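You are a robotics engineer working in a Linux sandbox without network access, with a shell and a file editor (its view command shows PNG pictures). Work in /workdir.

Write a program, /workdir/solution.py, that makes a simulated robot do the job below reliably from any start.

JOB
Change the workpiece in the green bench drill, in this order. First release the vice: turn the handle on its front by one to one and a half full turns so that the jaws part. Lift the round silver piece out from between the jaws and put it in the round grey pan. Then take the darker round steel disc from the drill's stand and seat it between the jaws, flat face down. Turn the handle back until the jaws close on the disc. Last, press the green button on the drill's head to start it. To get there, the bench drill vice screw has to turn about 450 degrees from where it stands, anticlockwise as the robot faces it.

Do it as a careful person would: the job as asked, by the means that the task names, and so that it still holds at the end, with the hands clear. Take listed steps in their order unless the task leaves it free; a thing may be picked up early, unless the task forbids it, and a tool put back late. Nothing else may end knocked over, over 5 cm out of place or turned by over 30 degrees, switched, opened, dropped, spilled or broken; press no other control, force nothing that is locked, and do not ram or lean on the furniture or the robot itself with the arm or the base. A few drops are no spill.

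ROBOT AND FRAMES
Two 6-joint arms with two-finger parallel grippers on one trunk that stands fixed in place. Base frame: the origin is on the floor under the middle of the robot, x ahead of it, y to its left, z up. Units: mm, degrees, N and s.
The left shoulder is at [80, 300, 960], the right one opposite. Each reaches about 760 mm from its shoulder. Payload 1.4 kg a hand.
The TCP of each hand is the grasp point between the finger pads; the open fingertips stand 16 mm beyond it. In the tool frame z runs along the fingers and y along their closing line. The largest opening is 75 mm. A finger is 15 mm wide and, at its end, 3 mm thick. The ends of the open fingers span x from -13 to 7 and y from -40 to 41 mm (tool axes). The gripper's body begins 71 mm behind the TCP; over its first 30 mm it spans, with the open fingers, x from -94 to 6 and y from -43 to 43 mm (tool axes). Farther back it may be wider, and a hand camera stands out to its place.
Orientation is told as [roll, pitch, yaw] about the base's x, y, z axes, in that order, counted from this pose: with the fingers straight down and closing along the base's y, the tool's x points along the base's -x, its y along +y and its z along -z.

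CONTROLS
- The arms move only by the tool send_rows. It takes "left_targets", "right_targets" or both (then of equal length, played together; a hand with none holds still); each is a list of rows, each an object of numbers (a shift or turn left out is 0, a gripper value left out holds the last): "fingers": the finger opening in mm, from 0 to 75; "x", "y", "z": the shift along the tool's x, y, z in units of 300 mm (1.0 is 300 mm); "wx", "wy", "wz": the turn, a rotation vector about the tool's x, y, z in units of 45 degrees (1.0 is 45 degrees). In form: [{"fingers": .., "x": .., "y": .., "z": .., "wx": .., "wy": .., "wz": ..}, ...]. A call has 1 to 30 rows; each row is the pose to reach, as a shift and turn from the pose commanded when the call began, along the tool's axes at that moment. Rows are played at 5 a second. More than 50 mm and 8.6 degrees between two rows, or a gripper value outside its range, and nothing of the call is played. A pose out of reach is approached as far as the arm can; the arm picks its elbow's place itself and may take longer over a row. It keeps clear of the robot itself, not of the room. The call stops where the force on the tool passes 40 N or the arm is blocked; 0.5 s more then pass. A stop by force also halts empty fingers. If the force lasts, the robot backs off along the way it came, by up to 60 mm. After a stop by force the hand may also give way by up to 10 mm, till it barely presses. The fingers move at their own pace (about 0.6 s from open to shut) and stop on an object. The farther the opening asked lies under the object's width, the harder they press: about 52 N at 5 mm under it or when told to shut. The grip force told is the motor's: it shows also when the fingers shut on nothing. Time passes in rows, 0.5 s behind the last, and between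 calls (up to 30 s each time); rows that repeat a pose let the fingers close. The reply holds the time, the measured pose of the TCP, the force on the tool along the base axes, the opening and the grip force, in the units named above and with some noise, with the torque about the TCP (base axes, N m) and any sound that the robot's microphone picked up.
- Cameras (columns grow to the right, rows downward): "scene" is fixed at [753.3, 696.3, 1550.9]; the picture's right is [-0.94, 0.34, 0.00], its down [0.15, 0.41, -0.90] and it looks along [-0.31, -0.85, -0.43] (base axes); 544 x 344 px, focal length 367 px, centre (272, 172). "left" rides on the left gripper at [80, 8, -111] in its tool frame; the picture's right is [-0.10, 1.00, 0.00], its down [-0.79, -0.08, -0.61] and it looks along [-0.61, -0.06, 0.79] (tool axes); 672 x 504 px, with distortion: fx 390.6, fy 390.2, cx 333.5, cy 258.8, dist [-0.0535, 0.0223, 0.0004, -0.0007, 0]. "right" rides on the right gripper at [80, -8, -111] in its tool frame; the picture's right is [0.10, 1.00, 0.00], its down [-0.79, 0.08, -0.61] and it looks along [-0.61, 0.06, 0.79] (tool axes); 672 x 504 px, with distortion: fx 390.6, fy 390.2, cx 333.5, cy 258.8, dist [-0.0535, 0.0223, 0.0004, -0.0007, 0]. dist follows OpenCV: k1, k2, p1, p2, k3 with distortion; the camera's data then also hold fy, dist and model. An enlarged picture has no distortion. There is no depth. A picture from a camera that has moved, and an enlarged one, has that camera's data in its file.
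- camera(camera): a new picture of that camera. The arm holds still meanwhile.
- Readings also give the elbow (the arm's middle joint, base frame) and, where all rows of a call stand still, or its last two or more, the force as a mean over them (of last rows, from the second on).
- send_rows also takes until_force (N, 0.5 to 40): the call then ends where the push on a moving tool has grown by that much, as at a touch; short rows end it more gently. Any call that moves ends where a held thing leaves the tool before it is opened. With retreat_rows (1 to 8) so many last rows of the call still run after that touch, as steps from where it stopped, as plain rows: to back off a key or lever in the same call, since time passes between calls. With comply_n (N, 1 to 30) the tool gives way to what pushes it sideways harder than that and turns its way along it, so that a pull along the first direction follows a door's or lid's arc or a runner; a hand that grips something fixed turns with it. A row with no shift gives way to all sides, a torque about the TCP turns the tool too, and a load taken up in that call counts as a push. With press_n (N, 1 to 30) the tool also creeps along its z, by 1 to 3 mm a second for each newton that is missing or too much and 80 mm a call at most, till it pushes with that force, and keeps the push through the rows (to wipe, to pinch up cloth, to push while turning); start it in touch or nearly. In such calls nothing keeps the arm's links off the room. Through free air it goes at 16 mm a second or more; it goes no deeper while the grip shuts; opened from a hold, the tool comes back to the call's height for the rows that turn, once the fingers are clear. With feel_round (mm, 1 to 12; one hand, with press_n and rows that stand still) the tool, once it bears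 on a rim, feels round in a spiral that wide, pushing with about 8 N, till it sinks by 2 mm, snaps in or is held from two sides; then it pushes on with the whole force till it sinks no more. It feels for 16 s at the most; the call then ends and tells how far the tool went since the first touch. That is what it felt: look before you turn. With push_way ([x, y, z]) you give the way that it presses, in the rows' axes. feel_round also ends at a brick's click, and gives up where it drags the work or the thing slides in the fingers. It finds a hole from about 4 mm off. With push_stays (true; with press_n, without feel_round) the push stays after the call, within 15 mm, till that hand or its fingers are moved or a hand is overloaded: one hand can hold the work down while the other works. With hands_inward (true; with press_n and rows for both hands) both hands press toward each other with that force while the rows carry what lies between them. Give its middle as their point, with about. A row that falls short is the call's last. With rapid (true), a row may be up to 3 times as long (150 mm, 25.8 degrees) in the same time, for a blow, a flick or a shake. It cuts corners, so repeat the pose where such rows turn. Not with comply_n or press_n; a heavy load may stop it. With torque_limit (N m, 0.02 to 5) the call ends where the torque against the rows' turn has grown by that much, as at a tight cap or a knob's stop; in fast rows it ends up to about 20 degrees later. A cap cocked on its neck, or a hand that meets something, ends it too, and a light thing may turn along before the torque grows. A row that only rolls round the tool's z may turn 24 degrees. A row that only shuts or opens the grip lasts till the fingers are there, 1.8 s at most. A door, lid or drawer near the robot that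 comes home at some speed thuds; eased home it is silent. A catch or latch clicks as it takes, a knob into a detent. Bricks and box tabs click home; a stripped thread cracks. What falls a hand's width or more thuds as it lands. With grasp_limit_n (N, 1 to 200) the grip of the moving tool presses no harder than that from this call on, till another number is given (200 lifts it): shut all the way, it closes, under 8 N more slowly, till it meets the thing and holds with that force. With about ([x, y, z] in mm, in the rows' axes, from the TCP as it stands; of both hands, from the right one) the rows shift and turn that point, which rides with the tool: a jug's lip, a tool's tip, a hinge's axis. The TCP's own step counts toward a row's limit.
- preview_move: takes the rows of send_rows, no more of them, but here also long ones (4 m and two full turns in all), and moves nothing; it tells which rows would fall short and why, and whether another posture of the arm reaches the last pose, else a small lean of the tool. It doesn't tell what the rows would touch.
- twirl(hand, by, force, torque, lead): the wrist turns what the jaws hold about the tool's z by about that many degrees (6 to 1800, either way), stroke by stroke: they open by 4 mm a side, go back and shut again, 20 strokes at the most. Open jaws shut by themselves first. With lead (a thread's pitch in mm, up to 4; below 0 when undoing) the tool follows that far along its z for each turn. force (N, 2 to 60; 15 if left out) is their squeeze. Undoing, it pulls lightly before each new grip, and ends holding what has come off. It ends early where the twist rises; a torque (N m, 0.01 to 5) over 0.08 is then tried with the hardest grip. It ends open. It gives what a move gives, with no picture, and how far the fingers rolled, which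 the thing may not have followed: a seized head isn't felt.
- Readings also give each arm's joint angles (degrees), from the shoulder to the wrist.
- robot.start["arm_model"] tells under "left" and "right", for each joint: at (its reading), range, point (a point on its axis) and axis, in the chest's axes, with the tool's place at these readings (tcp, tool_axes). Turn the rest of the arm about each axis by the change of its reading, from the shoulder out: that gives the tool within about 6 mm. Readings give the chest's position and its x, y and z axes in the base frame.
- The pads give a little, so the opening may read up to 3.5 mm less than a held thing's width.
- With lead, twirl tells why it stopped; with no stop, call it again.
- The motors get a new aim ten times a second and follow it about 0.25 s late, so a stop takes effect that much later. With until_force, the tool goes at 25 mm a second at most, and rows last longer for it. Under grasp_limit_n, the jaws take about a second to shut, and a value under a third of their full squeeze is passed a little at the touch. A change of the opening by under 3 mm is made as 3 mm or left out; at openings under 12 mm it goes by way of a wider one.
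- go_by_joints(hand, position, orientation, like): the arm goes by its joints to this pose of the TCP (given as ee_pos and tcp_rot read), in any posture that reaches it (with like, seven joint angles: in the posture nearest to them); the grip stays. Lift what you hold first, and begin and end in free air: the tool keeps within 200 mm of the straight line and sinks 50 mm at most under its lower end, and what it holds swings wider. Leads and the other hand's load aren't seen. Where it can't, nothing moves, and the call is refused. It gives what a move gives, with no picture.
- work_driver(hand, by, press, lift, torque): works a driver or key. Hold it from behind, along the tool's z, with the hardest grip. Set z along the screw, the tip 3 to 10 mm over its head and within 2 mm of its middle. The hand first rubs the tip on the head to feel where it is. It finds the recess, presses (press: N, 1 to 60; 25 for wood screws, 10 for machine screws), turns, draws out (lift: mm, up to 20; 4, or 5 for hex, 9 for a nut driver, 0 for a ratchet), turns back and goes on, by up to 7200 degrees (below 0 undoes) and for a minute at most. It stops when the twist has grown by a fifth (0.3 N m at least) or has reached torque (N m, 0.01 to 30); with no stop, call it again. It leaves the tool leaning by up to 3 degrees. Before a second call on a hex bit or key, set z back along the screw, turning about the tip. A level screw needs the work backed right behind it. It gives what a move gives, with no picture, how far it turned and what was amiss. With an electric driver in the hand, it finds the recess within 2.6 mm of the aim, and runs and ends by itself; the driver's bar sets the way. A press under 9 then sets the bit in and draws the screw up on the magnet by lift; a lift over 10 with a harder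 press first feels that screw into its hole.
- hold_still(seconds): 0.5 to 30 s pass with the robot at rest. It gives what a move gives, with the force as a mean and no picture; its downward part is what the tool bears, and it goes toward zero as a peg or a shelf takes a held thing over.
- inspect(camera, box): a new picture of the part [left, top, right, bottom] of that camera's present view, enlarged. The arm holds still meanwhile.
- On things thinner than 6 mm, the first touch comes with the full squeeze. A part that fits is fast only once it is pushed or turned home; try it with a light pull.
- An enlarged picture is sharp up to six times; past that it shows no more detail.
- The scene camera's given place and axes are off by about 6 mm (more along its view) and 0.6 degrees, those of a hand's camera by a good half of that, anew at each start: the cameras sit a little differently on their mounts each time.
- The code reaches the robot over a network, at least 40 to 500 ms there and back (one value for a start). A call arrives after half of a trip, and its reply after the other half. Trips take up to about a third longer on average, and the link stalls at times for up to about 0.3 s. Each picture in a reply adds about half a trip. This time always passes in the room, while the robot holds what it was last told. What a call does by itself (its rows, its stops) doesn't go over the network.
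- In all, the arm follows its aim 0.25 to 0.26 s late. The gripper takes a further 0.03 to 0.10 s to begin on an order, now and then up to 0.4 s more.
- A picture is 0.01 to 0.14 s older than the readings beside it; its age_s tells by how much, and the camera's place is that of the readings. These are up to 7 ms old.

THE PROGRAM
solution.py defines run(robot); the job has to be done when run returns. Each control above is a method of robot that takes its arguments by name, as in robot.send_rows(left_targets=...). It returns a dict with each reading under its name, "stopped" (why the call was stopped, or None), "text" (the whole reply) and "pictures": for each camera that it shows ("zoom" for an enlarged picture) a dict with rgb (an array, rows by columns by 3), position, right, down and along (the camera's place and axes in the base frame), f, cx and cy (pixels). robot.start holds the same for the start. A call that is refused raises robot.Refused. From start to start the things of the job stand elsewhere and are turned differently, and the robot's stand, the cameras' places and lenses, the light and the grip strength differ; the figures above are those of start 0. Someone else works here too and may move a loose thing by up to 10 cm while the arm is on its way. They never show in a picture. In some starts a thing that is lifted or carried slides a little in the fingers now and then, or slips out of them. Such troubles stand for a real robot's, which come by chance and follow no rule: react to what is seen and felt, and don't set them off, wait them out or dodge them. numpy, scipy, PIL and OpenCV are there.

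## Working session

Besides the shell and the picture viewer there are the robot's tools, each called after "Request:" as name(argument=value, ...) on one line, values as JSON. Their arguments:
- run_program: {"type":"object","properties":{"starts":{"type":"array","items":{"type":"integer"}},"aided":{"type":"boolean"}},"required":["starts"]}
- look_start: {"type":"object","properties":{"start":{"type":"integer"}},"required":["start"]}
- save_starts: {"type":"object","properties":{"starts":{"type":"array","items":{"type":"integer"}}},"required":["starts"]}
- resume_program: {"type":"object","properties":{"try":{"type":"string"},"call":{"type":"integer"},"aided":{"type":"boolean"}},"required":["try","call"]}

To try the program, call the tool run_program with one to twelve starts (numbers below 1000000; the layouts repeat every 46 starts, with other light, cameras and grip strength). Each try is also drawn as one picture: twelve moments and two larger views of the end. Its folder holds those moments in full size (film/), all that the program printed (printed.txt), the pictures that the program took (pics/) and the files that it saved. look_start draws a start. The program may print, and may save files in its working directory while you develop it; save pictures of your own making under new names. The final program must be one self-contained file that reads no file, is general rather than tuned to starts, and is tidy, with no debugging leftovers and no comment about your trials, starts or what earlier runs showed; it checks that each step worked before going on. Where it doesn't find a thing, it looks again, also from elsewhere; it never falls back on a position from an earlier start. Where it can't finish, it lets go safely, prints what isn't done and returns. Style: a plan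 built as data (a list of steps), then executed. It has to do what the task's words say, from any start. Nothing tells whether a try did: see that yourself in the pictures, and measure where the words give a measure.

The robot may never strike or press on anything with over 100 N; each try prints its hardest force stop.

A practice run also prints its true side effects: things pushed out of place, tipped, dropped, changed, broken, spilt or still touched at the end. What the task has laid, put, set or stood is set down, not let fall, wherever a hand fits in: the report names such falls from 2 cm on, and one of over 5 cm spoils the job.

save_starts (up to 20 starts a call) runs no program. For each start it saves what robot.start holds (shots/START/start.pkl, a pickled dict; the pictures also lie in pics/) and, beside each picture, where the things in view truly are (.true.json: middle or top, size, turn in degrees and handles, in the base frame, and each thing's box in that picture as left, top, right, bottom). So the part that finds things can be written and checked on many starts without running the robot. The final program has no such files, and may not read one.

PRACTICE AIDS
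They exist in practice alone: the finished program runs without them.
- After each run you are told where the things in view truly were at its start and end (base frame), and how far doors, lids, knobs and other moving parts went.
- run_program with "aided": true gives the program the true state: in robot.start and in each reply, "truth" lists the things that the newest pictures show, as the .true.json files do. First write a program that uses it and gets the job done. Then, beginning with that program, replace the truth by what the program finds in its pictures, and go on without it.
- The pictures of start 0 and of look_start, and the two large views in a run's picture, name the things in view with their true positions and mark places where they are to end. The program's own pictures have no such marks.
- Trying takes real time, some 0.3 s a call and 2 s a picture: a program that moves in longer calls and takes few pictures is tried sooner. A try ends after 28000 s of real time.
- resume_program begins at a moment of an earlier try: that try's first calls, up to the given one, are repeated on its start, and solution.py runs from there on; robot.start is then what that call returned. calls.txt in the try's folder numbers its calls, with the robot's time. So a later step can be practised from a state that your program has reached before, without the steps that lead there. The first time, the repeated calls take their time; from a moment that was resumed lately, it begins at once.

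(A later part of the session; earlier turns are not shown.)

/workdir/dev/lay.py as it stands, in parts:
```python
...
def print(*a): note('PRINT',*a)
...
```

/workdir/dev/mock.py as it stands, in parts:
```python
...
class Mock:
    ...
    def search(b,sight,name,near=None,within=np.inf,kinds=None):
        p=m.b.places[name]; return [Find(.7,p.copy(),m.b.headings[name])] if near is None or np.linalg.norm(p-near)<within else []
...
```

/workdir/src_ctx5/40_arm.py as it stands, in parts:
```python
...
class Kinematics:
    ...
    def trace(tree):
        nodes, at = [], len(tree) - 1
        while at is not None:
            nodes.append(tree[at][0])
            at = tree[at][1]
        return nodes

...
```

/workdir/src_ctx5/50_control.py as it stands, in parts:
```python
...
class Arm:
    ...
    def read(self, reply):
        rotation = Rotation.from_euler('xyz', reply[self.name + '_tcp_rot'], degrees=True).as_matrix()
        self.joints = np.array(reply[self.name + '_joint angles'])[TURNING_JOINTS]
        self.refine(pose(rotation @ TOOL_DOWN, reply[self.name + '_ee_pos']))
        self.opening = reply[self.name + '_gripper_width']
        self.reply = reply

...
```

Request:
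run_program(starts=[85,63,77,65,49,50,52,55,56,58,62,68], aided=true)

```text
start 85: the program ran to its end; ended at 532 s after 273 calls; force stops 0; side effects: none; picture: runs/020_start85/film.png
truly, at the start (base frame, mm): bench drill vice screw middle [579.0, -18.0, 908.0], turned to 450.0 degrees (shut -2700.0, open 4095.0); aluminium billet middle [671.0, -216.0, 924.0], turned 135.0 degrees; drip pan top [527.0, -80.0, 774.0], turned -49.0 degrees; steel billet middle [615.0, 129.0, 780.0], turned -86.0 degrees; bench drill vice top [670.0, -214.0, 910.0], turned -155.0 degrees; bench drill start button middle [668.0, -156.0, 1240.0], slid to -0.0 (shut 0.0, open 4.0); drip pan middle [527.0, -80.0, 790.0], turned -49.0 degrees; bench drill vice jaw middle [630.0, -128.0, 908.0], slid to 5.0 (shut -30.0, open 46.0); bench drill spindle middle [672.0, -218.0, 1093.0], turned to 0.0 degrees (shut 0.0, open 360.0); bench drill quill middle [672.0, -218.0, 1175.0], slid to -0.0 (shut 0.0, open 85.0); bench drill stop button middle [627.0, -175.0, 1240.0], slid to -0.0 (shut 0.0, open 4.0); bench drill feed lever middle [584.0, -255.0, 1283.0], turned to -0.0 degrees (shut 0.0, open 140.0)
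truly, at the end (base frame, mm): bench drill vice screw middle [580.0, -17.0, 905.0], turned to 711.1 degrees (shut -2700.0, open 4095.0); aluminium billet middle [531.0, -78.0, 788.0], turned 134.0 degrees; drip pan top [526.0, -80.0, 774.0], turned -49.0 degrees; steel billet middle [672.0, -218.0, 920.0], turned -40.0 degrees; bench drill vice top [670.0, -214.0, 910.0], turned -155.0 degrees; bench drill start button middle [668.0, -156.0, 1240.0], slid to -0.0 (shut 0.0, open 4.0); drip pan middle [526.0, -80.0, 790.0], turned -49.0 degrees; bench drill vice jaw middle [631.0, -130.0, 908.0], slid to 7.9 (shut -30.0, open 46.0); bench drill spindle middle [672.0, -218.0, 1093.0], turned to 83683.7 degrees (shut 0.0, open 360.0); bench drill quill middle [672.0, -218.0, 1175.0], slid to 0.0 (shut 0.0, open 85.0); bench drill stop button middle [627.0, -175.0, 1240.0], slid to -0.0 (shut 0.0, open 4.0); bench drill feed lever middle [584.0, -255.0, 1283.0], turned to -0.0 degrees (shut 0.0, open 140.0)
truly, parts that move: bench drill vice screw turns from -2700 (shut) to 4095 (open) degrees: 450 at the start, -3.8 to 711.1 on the way, 711.1 at the end; bench drill start button slides from 0 (shut) to 4 (open) mm: -0 at the start, -0 to 2.4 on the way, -0 at the end; bench drill vice jaw slides from -30 (shut) to 46 (open) mm: 5 at the start, -0 to 7.9 on the way, 7.9 at the end; bench drill spindle turns from 0 (shut) to 360 (open) degrees: 0 at the start, 0 to 83683.7 on the way, 83683.7 at the end; bench drill quill slides from 0 (shut) to 85 (open) mm: -0 at the start, -0 to -0 on the way, 0 at the end; bench drill stop button slides from 0 (shut) to 4 (open) mm: -0 at the start, -0 to -0 on the way, -0 at the end; bench drill feed lever turns from 0 (shut)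 to 140 (open) degrees: -0 at the start, -0 to -0 on the way, -0 at the end

start 63: the program ran to its end; ended at 550 s after 298 calls; force stops 0; side effects: none; picture: runs/020_start63/film.png
truly, at the start (base frame, mm): bench drill vice screw middle [603.0, -78.0, 908.0], turned to 450.0 degrees (shut -2700.0, open 4095.0); aluminium billet middle [678.0, 127.0, 924.0], turned -90.0 degrees; drip pan top [695.0, -160.0, 774.0], turned -31.0 degrees; steel billet middle [547.0, -23.0, 780.0], turned -38.0 degrees; bench drill vice top [677.0, 126.0, 910.0], turned -20.0 degrees; bench drill start button middle [638.0, 83.0, 1240.0], slid to -0.0 (shut 0.0, open 4.0); drip pan middle [695.0, -160.0, 790.0], turned -31.0 degrees; bench drill vice jaw middle [645.0, 36.0, 908.0], slid to 5.0 (shut -30.0, open 46.0); bench drill spindle middle [679.0, 129.0, 1093.0], turned to 0.0 degrees (shut 0.0, open 360.0); bench drill quill middle [679.0, 129.0, 1175.0], slid to -0.0 (shut 0.0, open 85.0)
truly, at the end (base frame, mm): bench drill vice screw middle [602.0, -77.0, 905.0], turned to 713.4 degrees (shut -2700.0, open 4095.0); aluminium billet middle [700.0, -161.0, 788.0], turned -90.0 degrees; drip pan top [695.0, -160.0, 774.0], turned -31.0 degrees; steel billet middle [682.0, 128.0, 920.0], turned -50.0 degrees; bench drill vice top [677.0, 126.0, 910.0], turned -20.0 degrees; bench drill start button middle [638.0, 83.0, 1240.0], slid to -0.0 (shut 0.0, open 4.0); drip pan middle [695.0, -160.0, 790.0], turned -31.0 degrees; bench drill vice jaw middle [646.0, 38.0, 908.0], slid to 7.9 (shut -30.0, open 46.0); bench drill spindle middle [679.0, 129.0, 1093.0], turned to 94015.8 degrees (shut 0.0, open 360.0); bench drill quill middle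 [679.0, 129.0, 1175.0], slid to 0.0 (shut 0.0, open 85.0)
truly, parts that move: bench drill vice screw turns from -2700 (shut) to 4095 (open) degrees: 450 at the start, -2.8 to 713.5 on the way, 713.4 at the end; bench drill start button slides from 0 (shut) to 4 (open) mm: -0 at the start, -0 to 2.5 on the way, -0 at the end; bench drill vice jaw slides from -30 (shut) to 46 (open) mm: 5 at the start, -0 to 7.9 on the way, 7.9 at the end; bench drill spindle turns from 0 (shut) to 360 (open) degrees: 0 at the start, 0 to 94015.8 on the way, 94015.8 at the end; bench drill quill slides from 0 (shut) to 85 (open) mm: -0 at the start, -0 to -0 on the way, 0 at the end; bench drill stop button slides from 0 (shut) to 4 (open) mm: -0 at the start, -0 to -0 on the way, -0 at the end; bench drill feed lever turns from 0 (shut) to 140 (open) degrees: -0 at the start, -0 to -0 on the way, -0 at the end

start 77: the program ran to its end; ended at 528 s after 279 calls; force stops 0; side effects: none; picture: runs/020_start77/film.png
truly, at the start (base frame, mm): bench drill vice screw middle [503.0, 22.0, 908.0], turned to 450.0 degrees (shut -2700.0, open 4095.0); aluminium billet middle [578.0, 227.0, 924.0], turned -90.0 degrees; drip pan top [608.0, -45.0, 774.0], turned -173.0 degrees; steel billet middle [442.0, 97.0, 780.0], turned 17.0 degrees; bench drill vice top [577.0, 226.0, 910.0], turned -20.0 degrees; bench drill start button middle [538.0, 183.0, 1240.0], slid to -0.0 (shut 0.0, open 4.0); bench drill vice jaw middle [545.0, 136.0, 908.0], slid to 5.0 (shut -30.0, open 46.0); bench drill spindle middle [579.0, 229.0, 1093.0], turned to 0.0 degrees (shut 0.0, open 360.0); drip pan middle [608.0, -45.0, 790.0], turned -173.0 degrees; bench drill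 quill middle [579.0, 229.0, 1175.0], slid to -0.0 (shut 0.0, open 85.0); bench drill stop button middle [580.0, 167.0, 1240.0], slid to -0.0 (shut 0.0, open 4.0)
truly, at the end (base frame, mm): bench drill vice screw middle [502.0, 23.0, 905.0], turned to 712.9 degrees (shut -2700.0, open 4095.0); aluminium billet middle [611.0, -40.0, 788.0], turned -106.0 degrees; drip pan top [608.0, -45.0, 774.0], turned -173.0 degrees; steel billet middle [580.0, 229.0, 920.0], turned 45.0 degrees; bench drill vice top [577.0, 226.0, 910.0], turned -20.0 degrees; bench drill start button middle [538.0, 183.0, 1240.0], slid to -0.0 (shut 0.0, open 4.0); bench drill vice jaw middle [546.0, 138.0, 908.0], slid to 7.9 (shut -30.0, open 46.0); bench drill spindle middle [579.0, 229.0, 1093.0], turned to 71167.7 degrees (shut 0.0, open 360.0); drip pan middle [608.0, -45.0, 790.0], turned -173.0 degrees; bench drill quill middle [579.0, 229.0, 1175.0], slid to 0.0 (shut 0.0, open 85.0); bench drill stop button middle [580.0, 167.0, 1240.0], slid to -0.0 (shut 0.0, open 4.0)
truly, parts that move: bench drill vice screw turns from -2700 (shut) to 4095 (open) degrees: 450 at the start, 2.2 to 712.9 on the way, 712.9 at the end; bench drill start button slides from 0 (shut) to 4 (open) mm: -0 at the start, -0 to 3.4 on the way, -0 at the end; bench drill vice jaw slides from -30 (shut) to 46 (open) mm: 5 at the start, 0 to 7.9 on the way, 7.9 at the end; bench drill spindle turns from 0 (shut) to 360 (open) degrees: 0 at the start, 0 to 71167.7 on the way, 71167.7 at the end; bench drill quill slides from 0 (shut) to 85 (open) mm: -0 at the start, -0 to -0 on the way, 0 at the end; bench drill stop button slides from 0 (shut) to 4 (open) mm: -0 at the start, -0 to -0 on the way, -0 at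 the end; bench drill feed lever turns from 0 (shut) to 140 (open) degrees: -0 at the start, -0 to -0 on the way, -0 at the end

start 65: the program ran to its end; ended at 569 s after 303 calls; force stops 0; side effects: none; picture: runs/020_start65/film.png
truly, at the start (base frame, mm): bench drill vice screw middle [572.0, 47.0, 908.0], turned to 450.0 degrees (shut -2700.0, open 4095.0); aluminium billet middle [777.0, -28.0, 924.0], turned -180.0 degrees; drip pan top [574.0, -21.0, 774.0], turned -94.0 degrees; steel billet middle [458.0, 82.0, 780.0], turned 155.0 degrees; bench drill vice top [776.0, -27.0, 910.0], turned -110.0 degrees; drip pan middle [574.0, -21.0, 790.0], turned -94.0 degrees; bench drill vice jaw middle [686.0, 5.0, 908.0], slid to 5.0 (shut -30.0, open 46.0)
truly, at the end (base frame, mm): bench drill vice screw middle [573.0, 48.0, 905.0], turned to 713.2 degrees (shut -2700.0, open 4095.0); aluminium billet middle [576.0, -21.0, 788.0], turned -150.0 degrees; drip pan top [574.0, -21.0, 774.0], turned -94.0 degrees; steel billet middle [778.0, -33.0, 920.0], turned 165.0 degrees; bench drill vice top [776.0, -27.0, 910.0], turned -110.0 degrees; bench drill start button middle [733.0, 12.0, 1240.0], slid to -0.0 (shut 0.0, open 4.0); drip pan middle [574.0, -21.0, 790.0], turned -94.0 degrees; bench drill vice jaw middle [688.0, 4.0, 908.0], slid to 7.9 (shut -30.0, open 46.0)
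truly, parts that move: bench drill vice screw turns from -2700 (shut) to 4095 (open) degrees: 450 at the start, -3.4 to 713.2 on the way, 713.2 at the end; bench drill vice jaw slides from -30 (shut) to 46 (open) mm: 5 at the start, 0 to 7.9 on the way, 7.9 at the end; bench drill start button slides from 0 (shut) to 4 (open) mm: -0 at the start, -0 to 4 on the way, -0 at the end; bench drill spindle turns from 0 (shut) to 360 (open) degrees: 0 at the start, 0 to 25370.8 on the way, 25370.8 at the end; bench drill feed lever turns from 0 (shut) to 140 (open) degrees: -0 at the start, -0 to -0 on the way, -0 at the end; bench drill quill slides from 0 (shut) to 85 (open) mm: -0 at the start, -0 to -0 on the way, 0 at the end; bench drill stop button slides from 0 (shut) to 4 (open) mm: -0 at the start, -0 to -0 on the way, -0 at the end

start 49: the program ran to its end; ended at 441 s after 262 calls; force stops 0; side effects: none; picture: runs/020_start49/film.png
truly, at the start (base frame, mm): bench drill vice screw middle [522.0, -3.0, 908.0], turned to 450.0 degrees (shut -2700.0, open 4095.0); aluminium billet middle [727.0, -78.0, 924.0], turned -180.0 degrees; drip pan top [488.0, -84.0, 774.0], turned 66.0 degrees; steel billet middle [555.0, 134.0, 780.0], turned -91.0 degrees; bench drill vice top [726.0, -77.0, 910.0], turned -110.0 degrees; bench drill start button middle [683.0, -38.0, 1240.0], slid to -0.0 (shut 0.0, open 4.0); drip pan middle [488.0, -84.0, 790.0], turned 66.0 degrees; bench drill vice jaw middle [636.0, -45.0, 908.0], slid to 5.0 (shut -30.0, open 46.0)
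truly, at the end (base frame, mm): bench drill vice screw middle [523.0, -2.0, 905.0], turned to 714.9 degrees (shut -2700.0, open 4095.0); aluminium billet middle [494.0, -80.0, 788.0], turned -166.0 degrees; drip pan top [488.0, -84.0, 774.0], turned 66.0 degrees; steel billet middle [730.0, -77.0, 920.0], turned -32.0 degrees; bench drill vice top [726.0, -77.0, 910.0], turned -110.0 degrees; bench drill start button middle [683.0, -38.0, 1240.0], slid to -0.0 (shut 0.0, open 4.0); drip pan middle [488.0, -84.0, 790.0], turned 66.0 degrees; bench drill vice jaw middle [638.0, -46.0, 908.0], slid to 7.9 (shut -30.0, open 46.0); bench drill spindle middle [729.0, -79.0, 1093.0], turned to 62398.1 degrees (shut 0.0, open 360.0)
truly, parts that move: bench drill vice screw turns from -2700 (shut) to 4095 (open) degrees: 450 at the start, -1.5 to 714.9 on the way, 714.9 at the end; bench drill start button slides from 0 (shut) to 4 (open) mm: -0 at the start, -0 to 3 on the way, -0 at the end; bench drill vice jaw slides from -30 (shut) to 46 (open) mm: 5 at the start, -0 to 7.9 on the way, 7.9 at the end; bench drill spindle turns from 0 (shut) to 360 (open) degrees: 0 at the start, 0 to 62398.1 on the way, 62398.1 at the end; bench drill stop button slides from 0 (shut) to 4 (open) mm: -0 at the start, -0 to -0 on the way, -0 at the end; bench drill quill slides from 0 (shut) to 85 (open) mm: -0 at the start, -0 to -0 on the way, 0 at the end; bench drill feed lever turns from 0 (shut) to 140 (open) degrees: -0 at the start, -0 to -0 on the way, -0 at the end

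start 50: the program ran to its end; ended at 554 s after 296 calls; force stops 0; side effects: none; picture: runs/020_start50/film.png
truly, at the start (base frame, mm): bench drill vice screw middle [472.0, -3.0, 908.0], turned to 450.0 degrees (shut -2700.0, open 4095.0); aluminium billet middle [677.0, -78.0, 924.0], turned -180.0 degrees; drip pan top [445.0, -68.0, 774.0], turned 18.0 degrees; steel billet middle [478.0, 90.0, 780.0], turned 132.0 degrees; bench drill vice top [676.0, -77.0, 910.0], turned -110.0 degrees; bench drill start button middle [633.0, -38.0, 1240.0], slid to -0.0 (shut 0.0, open 4.0); drip pan middle [445.0, -68.0, 790.0], turned 18.0 degrees; bench drill vice jaw middle [586.0, -45.0, 908.0], slid to 5.0 (shut -30.0, open 46.0); bench drill spindle middle [679.0, -79.0, 1093.0], turned to 0.0 degrees (shut 0.0, open 360.0)
truly, at the end (base frame, mm): bench drill vice screw middle [473.0, -2.0, 905.0], turned to 713.4 degrees (shut -2700.0, open 4095.0); aluminium billet middle [453.0, -62.0, 788.0], turned -121.0 degrees; drip pan top [445.0, -68.0, 774.0], turned 18.0 degrees; steel billet middle [680.0, -78.0, 920.0], turned -119.0 degrees; bench drill vice top [676.0, -77.0, 910.0], turned -110.0 degrees; bench drill start button middle [633.0, -38.0, 1240.0], slid to -0.0 (shut 0.0, open 4.0); drip pan middle [445.0, -68.0, 790.0], turned 18.0 degrees; bench drill vice jaw middle [588.0, -46.0, 908.0], slid to 7.9 (shut -30.0, open 46.0); bench drill spindle middle [679.0, -79.0, 1093.0], turned to 75905.3 degrees (shut 0.0, open 360.0)
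truly, parts that move: bench drill vice screw turns from -2700 (shut) to 4095 (open) degrees: 450 at the start, -2.7 to 713.4 on the way, 713.4 at the end; bench drill start button slides from 0 (shut) to 4 (open) mm: -0 at the start, -0 to 3 on the way, -0 at the end; bench drill vice jaw slides from -30 (shut) to 46 (open) mm: 5 at the start, -0 to 7.9 on the way, 7.9 at the end; bench drill spindle turns from 0 (shut) to 360 (open) degrees: 0 at the start, 0 to 75905.3 on the way, 75905.3 at the end; bench drill stop button slides from 0 (shut) to 4 (open) mm: -0 at the start, -0 to -0 on the way, -0 at the end; bench drill quill slides from 0 (shut) to 85 (open) mm: -0 at the start, -0 to -0 on the way, 0 at the end; bench drill feed lever turns from 0 (shut) to 140 (open) degrees: -0 at the start, -0 to -0 on the way, -0 at the end

start 52: the program ran to its end; ended at 449 s after 267 calls; force stops 0; side effects: none; picture: runs/020_start52/film.png
truly, at the start (base frame, mm): bench drill vice screw middle [522.0, -3.0, 908.0], turned to 450.0 degrees (shut -2700.0, open 4095.0); aluminium billet middle [727.0, -78.0, 924.0], turned -180.0 degrees; drip pan top [510.0, -75.0, 774.0], turned -150.0 degrees; steel billet middle [441.0, 124.0, 780.0], turned -1.0 degrees; bench drill vice top [726.0, -77.0, 910.0], turned -110.0 degrees; bench drill start button middle [683.0, -38.0, 1240.0], slid to -0.0 (shut 0.0, open 4.0); drip pan middle [510.0, -75.0, 790.0], turned -150.0 degrees; bench drill vice jaw middle [636.0, -45.0, 908.0], slid to 5.0 (shut -30.0, open 46.0); bench drill spindle middle [729.0, -79.0, 1093.0], turned to 0.0 degrees (shut 0.0, open 360.0)
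truly, at the end (base frame, mm): bench drill vice screw middle [523.0, -2.0, 905.0], turned to 712.1 degrees (shut -2700.0, open 4095.0); aluminium billet middle [517.0, -71.0, 788.0], turned -105.0 degrees; drip pan top [510.0, -75.0, 774.0], turned -150.0 degrees; steel billet middle [731.0, -75.0, 920.0], turned 29.0 degrees; bench drill vice top [726.0, -77.0, 910.0], turned -110.0 degrees; bench drill start button middle [683.0, -38.0, 1240.0], slid to -0.0 (shut 0.0, open 4.0); drip pan middle [510.0, -75.0, 790.0], turned -150.0 degrees; bench drill vice jaw middle [638.0, -46.0, 908.0], slid to 7.9 (shut -30.0, open 46.0)
truly, parts that move: bench drill vice screw turns from -2700 (shut) to 4095 (open) degrees: 450 at the start, 0.8 to 712.1 on the way, 712.1 at the end; bench drill start button slides from 0 (shut) to 4 (open) mm: -0 at the start, -0 to 3 on the way, -0 at the end; bench drill vice jaw slides from -30 (shut) to 46 (open) mm: 5 at the start, 0 to 7.9 on the way, 7.9 at the end; bench drill spindle turns from 0 (shut) to 360 (open) degrees: 0 at the start, 0 to 27386.8 on the way, 27386.8 at the end; bench drill stop button slides from 0 (shut) to 4 (open) mm: -0 at the start, -0 to -0 on the way, -0 at the end; bench drill quill slides from 0 (shut) to 85 (open) mm: -0 at the start, -0 to -0 on the way, 0 at the end; bench drill feed lever turns from 0 (shut) to 140 (open) degrees: -0 at the start, -0 to -0 on the way, -0 at the end

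start 55: the program ran to its end; ended at 442 s after 262 calls; force stops 0; side effects: none; picture: runs/020_start55/film.png
truly, at the start (base frame, mm): bench drill vice screw middle [513.0, -57.0, 908.0], turned to 450.0 degrees (shut -2700.0, open 4095.0); aluminium billet middle [711.0, 35.0, 924.0], turned -135.0 degrees; drip pan top [516.0, -173.0, 774.0], turned 19.0 degrees; steel billet middle [496.0, 18.0, 780.0], turned 143.0 degrees; bench drill vice top [709.0, 34.0, 910.0], turned -65.0 degrees; bench drill start button middle [651.0, 32.0, 1240.0], slid to -0.0 (shut 0.0, open 4.0); drip pan middle [516.0, -173.0, 790.0], turned 19.0 degrees; bench drill vice jaw middle [623.0, -6.0, 908.0], slid to 5.0 (shut -30.0, open 46.0)
truly, at the end (base frame, mm): bench drill vice screw middle [512.0, -56.0, 905.0], turned to 712.5 degrees (shut -2700.0, open 4095.0); aluminium billet middle [517.0, -171.0, 788.0], turned -121.0 degrees; drip pan top [516.0, -173.0, 774.0], turned 19.0 degrees; steel billet middle [713.0, 35.0, 920.0], turned -113.0 degrees; bench drill vice top [709.0, 34.0, 910.0], turned -65.0 degrees; bench drill start button middle [651.0, 32.0, 1240.0], slid to -0.0 (shut 0.0, open 4.0); drip pan middle [516.0, -173.0, 790.0], turned 19.0 degrees; bench drill vice jaw middle [625.0, -5.0, 908.0], slid to 7.9 (shut -30.0, open 46.0)
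truly, parts that move: bench drill vice screw turns from -2700 (shut) to 4095 (open) degrees: 450 at the start, -1.2 to 712.6 on the way, 712.5 at the end; bench drill start button slides from 0 (shut) to 4 (open) mm: -0 at the start, -0 to 2.4 on the way, -0 at the end; bench drill vice jaw slides from -30 (shut) to 46 (open) mm: 5 at the start, -0 to 7.9 on the way, 7.9 at the end; bench drill spindle turns from 0 (shut) to 360 (open) degrees: 0 at the start, 0 to 21926.8 on the way, 21926.8 at the end; bench drill quill slides from 0 (shut) to 85 (open) mm: -0 at the start, -0 to -0 on the way, 0 at the end; bench drill stop button slides from 0 (shut) to 4 (open) mm: -0 at the start, -0 to -0 on the way, -0 at the end; bench drill feed lever turns from 0 (shut) to 140 (open) degrees: -0 at the start, -0 to -0 on the way, -0 at the end

start 56: the program ran to its end; ended at 523 s after 250 calls; force stops 0; side effects: none; picture: runs/020_start56/film.png
truly, at the start (base frame, mm): bench drill vice screw middle [513.0, -57.0, 908.0], turned to 450.0 degrees (shut -2700.0, open 4095.0); aluminium billet middle [711.0, 35.0, 924.0], turned -135.0 degrees; drip pan top [508.0, -143.0, 774.0], turned -58.0 degrees; steel billet middle [397.0, -73.0, 780.0], turned 72.0 degrees; bench drill vice top [709.0, 34.0, 910.0], turned -65.0 degrees; bench drill start button middle [651.0, 32.0, 1240.0], slid to -0.0 (shut 0.0, open 4.0); drip pan middle [508.0, -143.0, 790.0], turned -58.0 degrees; bench drill vice jaw middle [623.0, -6.0, 908.0], slid to 5.0 (shut -30.0, open 46.0)
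truly, at the end (base frame, mm): bench drill vice screw middle [512.0, -56.0, 905.0], turned to 713.0 degrees (shut -2700.0, open 4095.0); aluminium billet middle [511.0, -140.0, 788.0], turned -120.0 degrees; drip pan top [508.0, -143.0, 774.0], turned -58.0 degrees; steel billet middle [713.0, 35.0, 920.0], turned 103.0 degrees; bench drill vice top [709.0, 34.0, 910.0], turned -65.0 degrees; bench drill start button middle [651.0, 32.0, 1240.0], slid to -0.0 (shut 0.0, open 4.0); drip pan middle [508.0, -143.0, 790.0], turned -58.0 degrees; bench drill vice jaw middle [625.0, -5.0, 908.0], slid to 7.9 (shut -30.0, open 46.0)
truly, parts that move: bench drill vice screw turns from -2700 (shut) to 4095 (open) degrees: 450 at the start, -0.7 to 713 on the way, 713 at the end; bench drill start button slides from 0 (shut) to 4 (open) mm: -0 at the start, -0 to 3.4 on the way, -0 at the end; bench drill vice jaw slides from -30 (shut) to 46 (open) mm: 5 at the start, 0 to 7.9 on the way, 7.9 at the end; bench drill spindle turns from 0 (shut) to 360 (open) degrees: 0 at the start, 0 to 29537.2 on the way, 29537.2 at the end; bench drill quill slides from 0 (shut) to 85 (open) mm: -0 at the start, -0 to -0 on the way, 0 at the end; bench drill feed lever turns from 0 (shut) to 140 (open) degrees: -0 at the start, -0 to -0 on the way, -0 at the end; bench drill stop button slides from 0 (shut) to 4 (open) mm: -0 at the start, -0 to -0 on the way, -0 at the end

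start 58: the program ran to its end; ended at 595 s after 240 calls; force stops 0; side effects: billet tipped; billet on the floor; billet was dropped, not set down; picture: runs/020_start58/film.png
truly, at the start (base frame, mm): bench drill vice screw middle [513.0, -57.0, 908.0], turned to 450.0 degrees (shut -2700.0, open 4095.0); aluminium billet middle [711.0, 35.0, 924.0], turned -135.0 degrees; steel billet middle [393.0, -47.0, 780.0], turned 109.0 degrees; bench drill vice top [709.0, 34.0, 910.0], turned -65.0 degrees; bench drill start button middle [651.0, 32.0, 1240.0], slid to -0.0 (shut 0.0, open 4.0); drip pan middle [513.0, -176.0, 790.0], turned 141.0 degrees; bench drill vice jaw middle [623.0, -6.0, 908.0], slid to 5.0 (shut -30.0, open 46.0)
truly, at the end (base frame, mm): bench drill vice screw middle [512.0, -56.0, 905.0], turned to 0.8 degrees (shut -2700.0, open 4095.0); drip pan top [513.0, -176.0, 774.0], turned 141.0 degrees; steel billet middle [393.0, -47.0, 780.0], turned 109.0 degrees; bench drill vice top [709.0, 34.0, 910.0], turned -65.0 degrees; bench drill start button middle [651.0, 32.0, 1240.0], slid to -0.0 (shut 0.0, open 4.0); drip pan middle [513.0, -176.0, 790.0], turned 141.0 degrees; bench drill vice jaw middle [618.0, -8.0, 908.0], slid to 0.0 (shut -30.0, open 46.0)
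truly, parts that move: bench drill vice screw turns from -2700 (shut) to 4095 (open) degrees: 450 at the start, 0.8 to 450.1 on the way, 0.8 at the end; bench drill start button slides from 0 (shut) to 4 (open) mm: -0 at the start, -0 to -0 on the way, -0 at the end; bench drill vice jaw slides from -30 (shut) to 46 (open) mm: 5 at the start, 0 to 5 on the way, 0 at the end; bench drill spindle turns from 0 (shut) to 360 (open) degrees: 0 at the start, 0 to 0 on the way, 0 at the end; bench drill quill slides from 0 (shut) to 85 (open) mm: -0 at the start, -0 to -0 on the way, -0 at the end; bench drill feed lever turns from 0 (shut) to 140 (open) degrees: -0 at the start, -0 to -0 on the way, -0 at the end; bench drill stop button slides from 0 (shut) to 4 (open) mm: -0 at the start, -0 to -0 on the way, -0 at the end

start 62: the program ran to its end; ended at 419 s after 265 calls; force stops 0; side effects: none; picture: runs/020_start62/film.png
truly, at the start (base frame, mm): bench drill vice screw middle [572.0, -3.0, 908.0], turned to 450.0 degrees (shut -2700.0, open 4095.0); aluminium billet middle [777.0, -78.0, 924.0], turned -180.0 degrees; drip pan top [490.0, -99.0, 774.0], turned -42.0 degrees; steel billet middle [486.0, 96.0, 780.0], turned 103.0 degrees; bench drill vice top [776.0, -77.0, 910.0], turned -110.0 degrees; bench drill start button middle [733.0, -38.0, 1240.0], slid to -0.0 (shut 0.0, open 4.0); drip pan middle [490.0, -99.0, 790.0], turned -42.0 degrees; bench drill vice jaw middle [686.0, -45.0, 908.0], slid to 5.0 (shut -30.0, open 46.0)
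truly, at the end (base frame, mm): bench drill vice screw middle [573.0, -2.0, 905.0], turned to 712.9 degrees (shut -2700.0, open 4095.0); aluminium billet middle [495.0, -99.0, 788.0], turned 165.0 degrees; drip pan top [490.0, -99.0, 774.0], turned -42.0 degrees; steel billet middle [781.0, -74.0, 920.0], turned 147.0 degrees; bench drill vice top [776.0, -77.0, 910.0], turned -110.0 degrees; bench drill start button middle [733.0, -38.0, 1240.0], slid to -0.0 (shut 0.0, open 4.0); drip pan middle [490.0, -99.0, 790.0], turned -42.0 degrees; bench drill vice jaw middle [688.0, -46.0, 908.0], slid to 7.9 (shut -30.0, open 46.0)
truly, parts that move: bench drill vice screw turns from -2700 (shut) to 4095 (open) degrees: 450 at the start, -2.1 to 712.9 on the way, 712.9 at the end; bench drill start button slides from 0 (shut) to 4 (open) mm: -0 at the start, -0 to 2.5 on the way, -0 at the end; bench drill vice jaw slides from -30 (shut) to 46 (open) mm: 5 at the start, -0 to 7.9 on the way, 7.9 at the end; bench drill spindle turns from 0 (shut) to 360 (open) degrees: 0 at the start, 0 to 40558 on the way, 40558 at the end; bench drill stop button slides from 0 (shut) to 4 (open) mm: -0 at the start, -0 to -0 on the way, -0 at the end; bench drill quill slides from 0 (shut) to 85 (open) mm: -0 at the start, -0 to -0 on the way, 0 at the end; bench drill feed lever turns from 0 (shut) to 140 (open) degrees: -0 at the start, -0 to -0 on the way, -0 at the end

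start 68: the program ran to its end; ended at 426 s after 252 calls; force stops 0; side effects: none; picture: runs/020_start68/film.png
truly, at the start (base frame, mm): bench drill vice screw middle [522.0, -3.0, 908.0], turned to 450.0 degrees (shut -2700.0, open 4095.0); aluminium billet middle [727.0, -78.0, 924.0], turned -180.0 degrees; drip pan top [514.0, -82.0, 774.0], turned 86.0 degrees; steel billet middle [464.0, 122.0, 780.0], turned -75.0 degrees; bench drill vice top [726.0, -77.0, 910.0], turned -110.0 degrees; bench drill start button middle [683.0, -38.0, 1240.0], slid to -0.0 (shut 0.0, open 4.0); drip pan middle [514.0, -82.0, 790.0], turned 86.0 degrees; bench drill vice jaw middle [636.0, -45.0, 908.0], slid to 5.0 (shut -30.0, open 46.0); bench drill spindle middle [729.0, -79.0, 1093.0], turned to 0.0 degrees (shut 0.0, open 360.0)
truly, at the end (base frame, mm): bench drill vice screw middle [523.0, -2.0, 905.0], turned to 712.7 degrees (shut -2700.0, open 4095.0); aluminium billet middle [519.0, -80.0, 788.0], turned -135.0 degrees; drip pan top [514.0, -82.0, 774.0], turned 86.0 degrees; steel billet middle [730.0, -75.0, 920.0], turned -18.0 degrees; bench drill vice top [726.0, -77.0, 910.0], turned -110.0 degrees; bench drill start button middle [683.0, -38.0, 1240.0], slid to -0.0 (shut 0.0, open 4.0); drip pan middle [514.0, -82.0, 790.0], turned 86.0 degrees; bench drill vice jaw middle [638.0, -46.0, 908.0], slid to 7.9 (shut -30.0, open 46.0); bench drill spindle middle [729.0, -79.0, 1093.0], turned to 72461.3 degrees (shut 0.0, open 360.0)
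truly, parts that move: bench drill vice screw turns from -2700 (shut) to 4095 (open) degrees: 450 at the start, -2.1 to 712.7 on the way, 712.7 at the end; bench drill start button slides from 0 (shut) to 4 (open) mm: -0 at the start, -0 to 2.7 on the way, -0 at the end; bench drill vice jaw slides from -30 (shut) to 46 (open) mm: 5 at the start, -0 to 7.9 on the way, 7.9 at the end; bench drill spindle turns from 0 (shut) to 360 (open) degrees: 0 at the start, 0 to 72461.3 on the way, 72461.3 at the end; bench drill quill slides from 0 (shut) to 85 (open) mm: -0 at the start, -0 to -0 on the way, 0 at the end; bench drill feed lever turns from 0 (shut) to 140 (open) degrees: -0 at the start, -0 to -0 on the way, -0 at the end; bench drill stop button slides from 0 (shut) to 4 (open) mm: -0 at the start, -0 to -0 on the way, -0 at the end
```

```bash
cd /workdir
for s in 85 63 77 65 49 50 52 55 56 58 62 68; do echo "== $s"; grep -E 'LAID|leaned|pushed|setback|Traceback|Error|not done' runs/020_start$s/trace.txt | sed -e 's/(array(//g; s/PRINT //; s/; the commanded pose.*//; s/stopped in row.*hand)://' | cut -c1-130; done
```

```text
== 85
[95] LAID not possible
[124] LAID not possible
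== 63
[117] LAID not possible
[141] LAID not possible
== 77
[108] LAID not possible
[142] LAID not possible
== 65
[98] LAID not possible
[99] setback: the silver piece cannot be put down
[149] LAID not possible
[175] setback: the steel disc cannot be put down
== 49
[102] LAID not possible
[129] LAID not possible
== 50
[105] setback: the right arm was stopped:  the held thing left the tool
[123] LAID not possible
[149] LAID not possible
== 52
[81] setback: the silver piece does not go down
[87] LAID not possible
[136] LAID not possible
== 55
[111] LAID not possible
[136] LAID not possible
== 56
[96] LAID not possible
[120] LAID not possible
== 58
[68] setback: the left arm was stopped:  the held thing left the tool
[88] setback: the left arm was stopped:  the held thing left the tool
[125] setback: the silver piece is nowhere to be seen
[155] setback: the silver piece is nowhere to be seen
[186] setback: the silver piece is nowhere to be seen
[216] setback: the silver piece is nowhere to be seen
[239] setback: the silver piece is nowhere to be seen
[240] not done: put the silver piece in the pan; seat the steel disc between the jaws; close the jaws on the disc; start the drill
== 62
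[98] LAID not possible
[124] LAID not possible
== 68
[97] LAID not possible
[123] LAID not possible
```

```bash
cd /workdir; sl(){ awk -F'[][]' -v A=$2 -v B=$3 '$2>=A && $2<=B' runs/$1/trace.txt | sed -e 's/(array(//g; s/ dq \[[^]]*\]//; s/; the commanded pose.*//' | grep -v -E 'search|TEXT' | cut -c1-${4:-170}; }; echo 58; sl 020_start58 64 68; sl 020_start58 82 89; echo 50; sl 020_start50 101 106; grep -E '^\[1(0[6-9]|1[0-5])\] located' runs/020_start50/trace.txt
```

```text
58
[64]   follow 4 miss [ 1.4 -1.6  7.6] F [-0.6 -0.4  2.5]
[65] fingers 0.0 -> 38.9 tool [ -5.    1.7 940. ] F [-1.7  1.2  2.5]
[66]   follow 10 miss [ 1.8  0.3 -6.6] F [-2.2  2.2 -3.6] 38.9 [ -2.9,   1.6, 930. ]), 2) believed [ -2.9   2.4 933.3]
[67]   follow 1 miss [ 0.2 -0.5  1.3] F [ 4.3 -4.5 -1.6] 38.9 [ -2.9,   1.6, 936. ]), 1) believed [ -3.8   1.3 939.7]
[67] settle [ 0.8 -0.7 -0.2]
[68] PRINT setback: the left arm was stopped: stopped in row 4 (left hand): the held thing left the tool
[82] look#15 left sup 0.46 508 nudge [-2.5 -0.2  2.4 -0.  -0.  -0. ] tool [ -5.5  11.3 971.5]
[83]   follow 1 miss [0.1 0.1 0.4] F [-8.7  7.1  0.1]
[83] settle [0.6 0.7 0.7]
[84]   follow 3 miss [-0.8  0.9 -0.7] F [0.3 1.1 2.5]
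[84] settle [-0.9  0.9 -0.7]
[85]   follow 4 miss [ 1.9 -2.1  8.5] F [ 1.2 -0.8  3.1]
[86] fingers 0.0 -> 38.9 tool [ -7.1   7.6 939.7] F [-1.5  1.3  1.2]
[87]   follow 10 miss [ 1.1 -0.7 -4.7] F [ 5.  -3.1 -2.8] 38.9 [ -5.2,   3.7, 932. ]), 2) believed [ -6.3   5.5 935.4]
[87] settle [ 1.1 -0.7 -4.7]
[88] PRINT setback: the left arm was stopped: stopped in row 7 (left hand): the held thing left the tool
[89] choose right [18.5 27.8 76.2 63.7 93.4  9.6]
50
[101]   follow 1 miss [-0.2  0.7 -0.6] F [-5.5 -5.6 -1.9]
[101] settle [-0.4  1.3 -0.4]
[102]   follow 2 miss [-0.4 -1.4 -0.5] F [-2.2 -2.6  0.3]
[102] settle [-0.4 -1.4 -0.5]
[103] fingers 0.0 -> 38.9 tool [-125.2   -1.9  950.2] F [0.9 1.9 2.4]
[104]   follow 3 miss [ 1.2 -0.  -1.1] F [ 3.7  5.9 -0.8] 38.9 [-119.9,    1.4,  928. ]), 0) believed [-119.2    2.   939. ]
[104] settle [ 1.2 -0.1 -1.1]
[105] PRINT setback: the right arm was stopped: stopped in row 7 (right hand): the held thing left the tool
[106] choose right [34.9 20.9 83.2 60.5 94.8 14. ]
[108] located pan [-224.2  -70.4  770. ] None true (array([-223.6,  -70.4,  770. ]), 0)
[112] located silver piece [-158.3  -20.2  928. ] None true (array([-158.5,  -21.2,  928. ]), 0)
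```

```bash
cd /workdir; sl(){ awk -F'[][]' -v A=$2 -v B=$3 '$2>=A && $2<=B' runs/$1/trace.txt | sed -e 's/(array(//g; s/ dq \[[^]]*\]//; s/; the commanded pose.*//' | grep -v -E 'search|TEXT' | cut -c1-${4:-170}; }; echo 65; sl 020_start65 95 101; sl 020_start65 173 177; echo 52; sl 020_start52 76 84
```

```text
65
[95]   follow 2 miss [-0.8  0.6 -1.9] F [-6.4 -7.1 -0.2]
[95] settle [-0.8  0.6 -1.9]
[96] fingers 0.0 -> 39.0 tool [-151.4   -3.9  950. ] F [-6.  -6.8  0.5]
[97]   follow 4 miss [ 0.3 -0.5 -2.4] F [ 0.5  1.2 -0.9] 39.0 [-145.2,    0.7,  938. ]), 0) believed [-146.5   -0.1  939.9]
[97] settle [ 0.3 -0.5 -2.4]
[98]   follow 7 miss [ 0.5 -2.1 -1.5] F [ 4.6  2.4 -0.6] 39.0 [-182.6,  -42.7,  973. ]), 0) believed [-187.1  -42.6  973. ]
[98] LAID not possible
[99] look#19 right sup 0.4 608 nudge [ 2.   0.5 -0.9 -0.   0.2  0. ] tool [-189.9  -47.6  994.7]
[99] in hand 0.3 61 [-1.7  0.1  1.2 -0.   0.8  0. ]
[99] PRINT setback: the silver piece cannot be put down
[100] choose right [ 38.   36.8  67.1  52.6 107.7  36.6]
[101]   follow 21 miss [ 0.  -0.3  0.2] F [3.6 4.4 0.6] 39.0 [-298.3,  -93.3,  901. ]), 26) believed [-304.5  -95.   914.7]
[173]   follow 1 miss [-0.8  0.7  1.4] F [ 7.5  5.9 -3.4] 39.2 [-148.9,   -3.9,  940. ]), 0) believed [-148.5   -1.4  941.8]
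[173] settle [-0.4  1.1  0.4]
[174]   follow 8 miss [-1.2 -1.5 -1.1] F [ 5.3  3.7 -3.2] 39.2 [-169.2,  -70.8,  943. ]), 0) believed [-167.3  -71.4  944.4]
[175] look#41 right sup 0.41 375 nudge [-2.4  1.3 -1.6 -0.1 -0.1 -0.3] tool [-170.4  -72.9  957.1]
[175] in hand 0.34 75 [-0.4  0.  -1.7 -0.  -1.1 -0.1]
[175] PRINT setback: the steel disc cannot be put down
[177] look#42 right sup 0.41 377 nudge [-0.1 -0.2 -0.1 -0.1  0.1  0. ] tool [-170.4  -72.7  957.2]
[177] in hand 0.34 74 [-0.2 -0.   0.3  0.   0.2 -0.1]
[177] choose right [-121.    0.  928.] tuple
52
[76]   follow 7 miss [-3.  -2.   4.7] F [-7.3 -6.8 -1.2] 39.0 [-122.6,   -2.8,  945. ]), 1) believed [-123.9   -1.9  943.7]
[77] look#14 right sup 0.48 470 nudge [ 0.8 -0.7  0.3 -0.1 -0.  -0. ] tool [-123.4   -3.6  975.6]
[77] in hand 0.41 67 [-8.   0.1 -2.  -0.  -4.6  0. ]
[78]   follow 4 miss [-0.1 -0.4  6. ] F [-4.9 -4.8 -2.9] 39.0 [-120.1,   -0.9,  932. ]), 5) believed [-121.    -0.4  941. ]
[79]   follow 1 miss [-0.3 -0.1  0.8] F [-1.8 -1.8  0. ] 39.0 [-120.1,   -0.9,  927. ]), 5) believed [-121.3   -0.2  937.1]
[79] settle [-0.4 -0.2  2.1]
[80]   follow 4 miss [ 1.7  1.7 10.9] F [-0.   0.   2.5] 39.0 [-118. ,    2.1,  928. ]), 3) believed [-119.1    2.   935.9]
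[81]   follow 2 miss [ 2.1  1.9 15.3] F [-0.7 -0.7  3.9] 39.0 [-118. ,    2.1,  928. ]), 3) believed [-118.6    2.3  935.3]
[81] PRINT setback: the silver piece does not go down
[83]   follow 10 miss [-0.4  1.3 -1.8] F [ 3.9  4.2 -0.4] 39.0 [-166. ,  -47.3,  948. ]), 1) believed [-168.5  -45.7  956.1]
[83] choose right [ 36.9  21.7  92.8  42.9 108.6  32.1]
[84]   follow 23 miss [ 0.8 -2.3 -0.4] F [-1.5 -5.  -2. ] 39.0 [-310. , -101.9,  884. ]), 46) believed [-313.3 -103.6  909.1]
```

```bash
cd /workdir; cat > tools/carry.py <<'E'
# per carry: true minus believed place of the held piece, and what examine made of it
import glob,re,sys,numpy as np
nums=lambda s:[float(x) for x in re.findall(r'-?\d+\.?\d*',s)]
tot=0
for f in sorted(glob.glob(f'runs/{sys.argv[1]}_start*/trace.txt')):
    seq=[]; flag=False
    def flush():
        global seq,flag,tot
        if seq: tot+=1
        if flag: print(f.split('/')[1],' '.join(seq))
        seq=[]; flag=False
    for l in open(f):
        n=l.split(']')[0][1:]
        if 'believed' in l and 'None' not in l:
            a,b=l.split('(array(')[1].split('believed'); t=nums(a); b=nums(b)
            if t[3]<12:
                d=t[2]-b[2]; seq.append(f'{d:.0f}' if seq else f'[{n}]z{t[2]:.0f} {d:.0f}'); flag|=abs(d)>6.5
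        elif 'in hand' in l:
            v=nums(l.split('in hand')[1]); seq.append(f'E({v[2]:.0f},{v[4]:.0f},{v[6]:.0f}°|{v[0]})'); flag|=np.hypot(v[2],v[4])>5 and v[0]>.25
        elif 'left the tool' in l and 'PRINT' in l: seq.append('LOST'+re.search(r'row \d+',l).group()); flag=True; flush()
        elif ' fingers ' in l: flush()
print(tot,'carries')
E
python tools/carry.py '0[12][089]' | cut -c1-220
```

```text
018_start13 [156]z928 -3 -3 -3 E(1,-0,0°|0.26) 2 E(-2,2,-1°|0.38) -0 -0 E(-4,4,-4°|0.28) -4 -4 -4 -3
018_start19 [74]z941 -5 -1 E(2,5,-3°|0.32) 1 E(2,-1,4°|0.35) 0 1 E(0,-0,1°|0.36) 1 1 2 3
018_start19 [102]z934 -0 0 E(-1,1,0°|0.31) LOSTrow 7
018_start21 [120]z777 -2 LOSTrow 6
018_start28 [122]z774 -3 -1 E(-3,4,3°|0.53) 0 E(-2,4,-2°|0.54) -2 E(-1,2,-0°|0.56) -1 -2 -1 -1 -1
018_start5 [147]z780 -1 LOSTrow 6
019_start16 [98]z941 -0 -0 E(-4,5,1°|0.42) -4
019_start2 LOSTrow 10
019_start2 [190]z774 -1 -1 LOSTrow 8
019_start2 [258]z772 -3 -3 -2 E(-1,-6,-1°|0.62) -5 E(1,-1,-3°|0.58) -1 0 E(-0,0,-0°|0.62) 1 0 -1 0
019_start39 [96]z946 -1 -1 0 E(-5,3,0°|0.46) -4
020_start50 [104]z928 -11 LOSTrow 7
020_start52 [69]z931 -2 -2 -1 E(1,0,-2°|0.29) 1 E(1,-1,1°|0.35) 0 1 E(-8,-2,-5°|0.41) -9 -10 -8 -7 -8 E(7,3,3°|0.62) -1 E(2,-0,4°|0.29) 1 1 0 E(0,-0,1°|0.37) 1 1 2
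020_start58 [66]z930 -3 -4 LOSTrow 4
020_start58 [87]z932 -3 LOSTrow 7
020_start62 [96]z932 -2 -2 -1 E(-5,6,1°|0.36) 1 E(0,-0,0°|0.61) -1 E(2,-3,-1°|0.7) 0 0 0 1
020_start65 [71]z943 -5 -5 -5 -4 0 E(2,5,-3°|0.35) 2 E(1,-1,1°|0.35) 0 E(-0,1,1°|0.32) 2 1 1 2
020_start65 [148]z779 -1 -3 E(0,2,1°|0.53) 4 E(1,-0,0°|0.32) -0 E(-5,6,-0°|0.42) -1 -0 -1 -1 0
020_start68 [122]z780 -1 -0 E(-2,2,1°|0.49) -2 E(-3,4,-0°|0.41) -0 -1 -2 E(-2,2,-0°|0.44) -1 -0 1
123 carries
```

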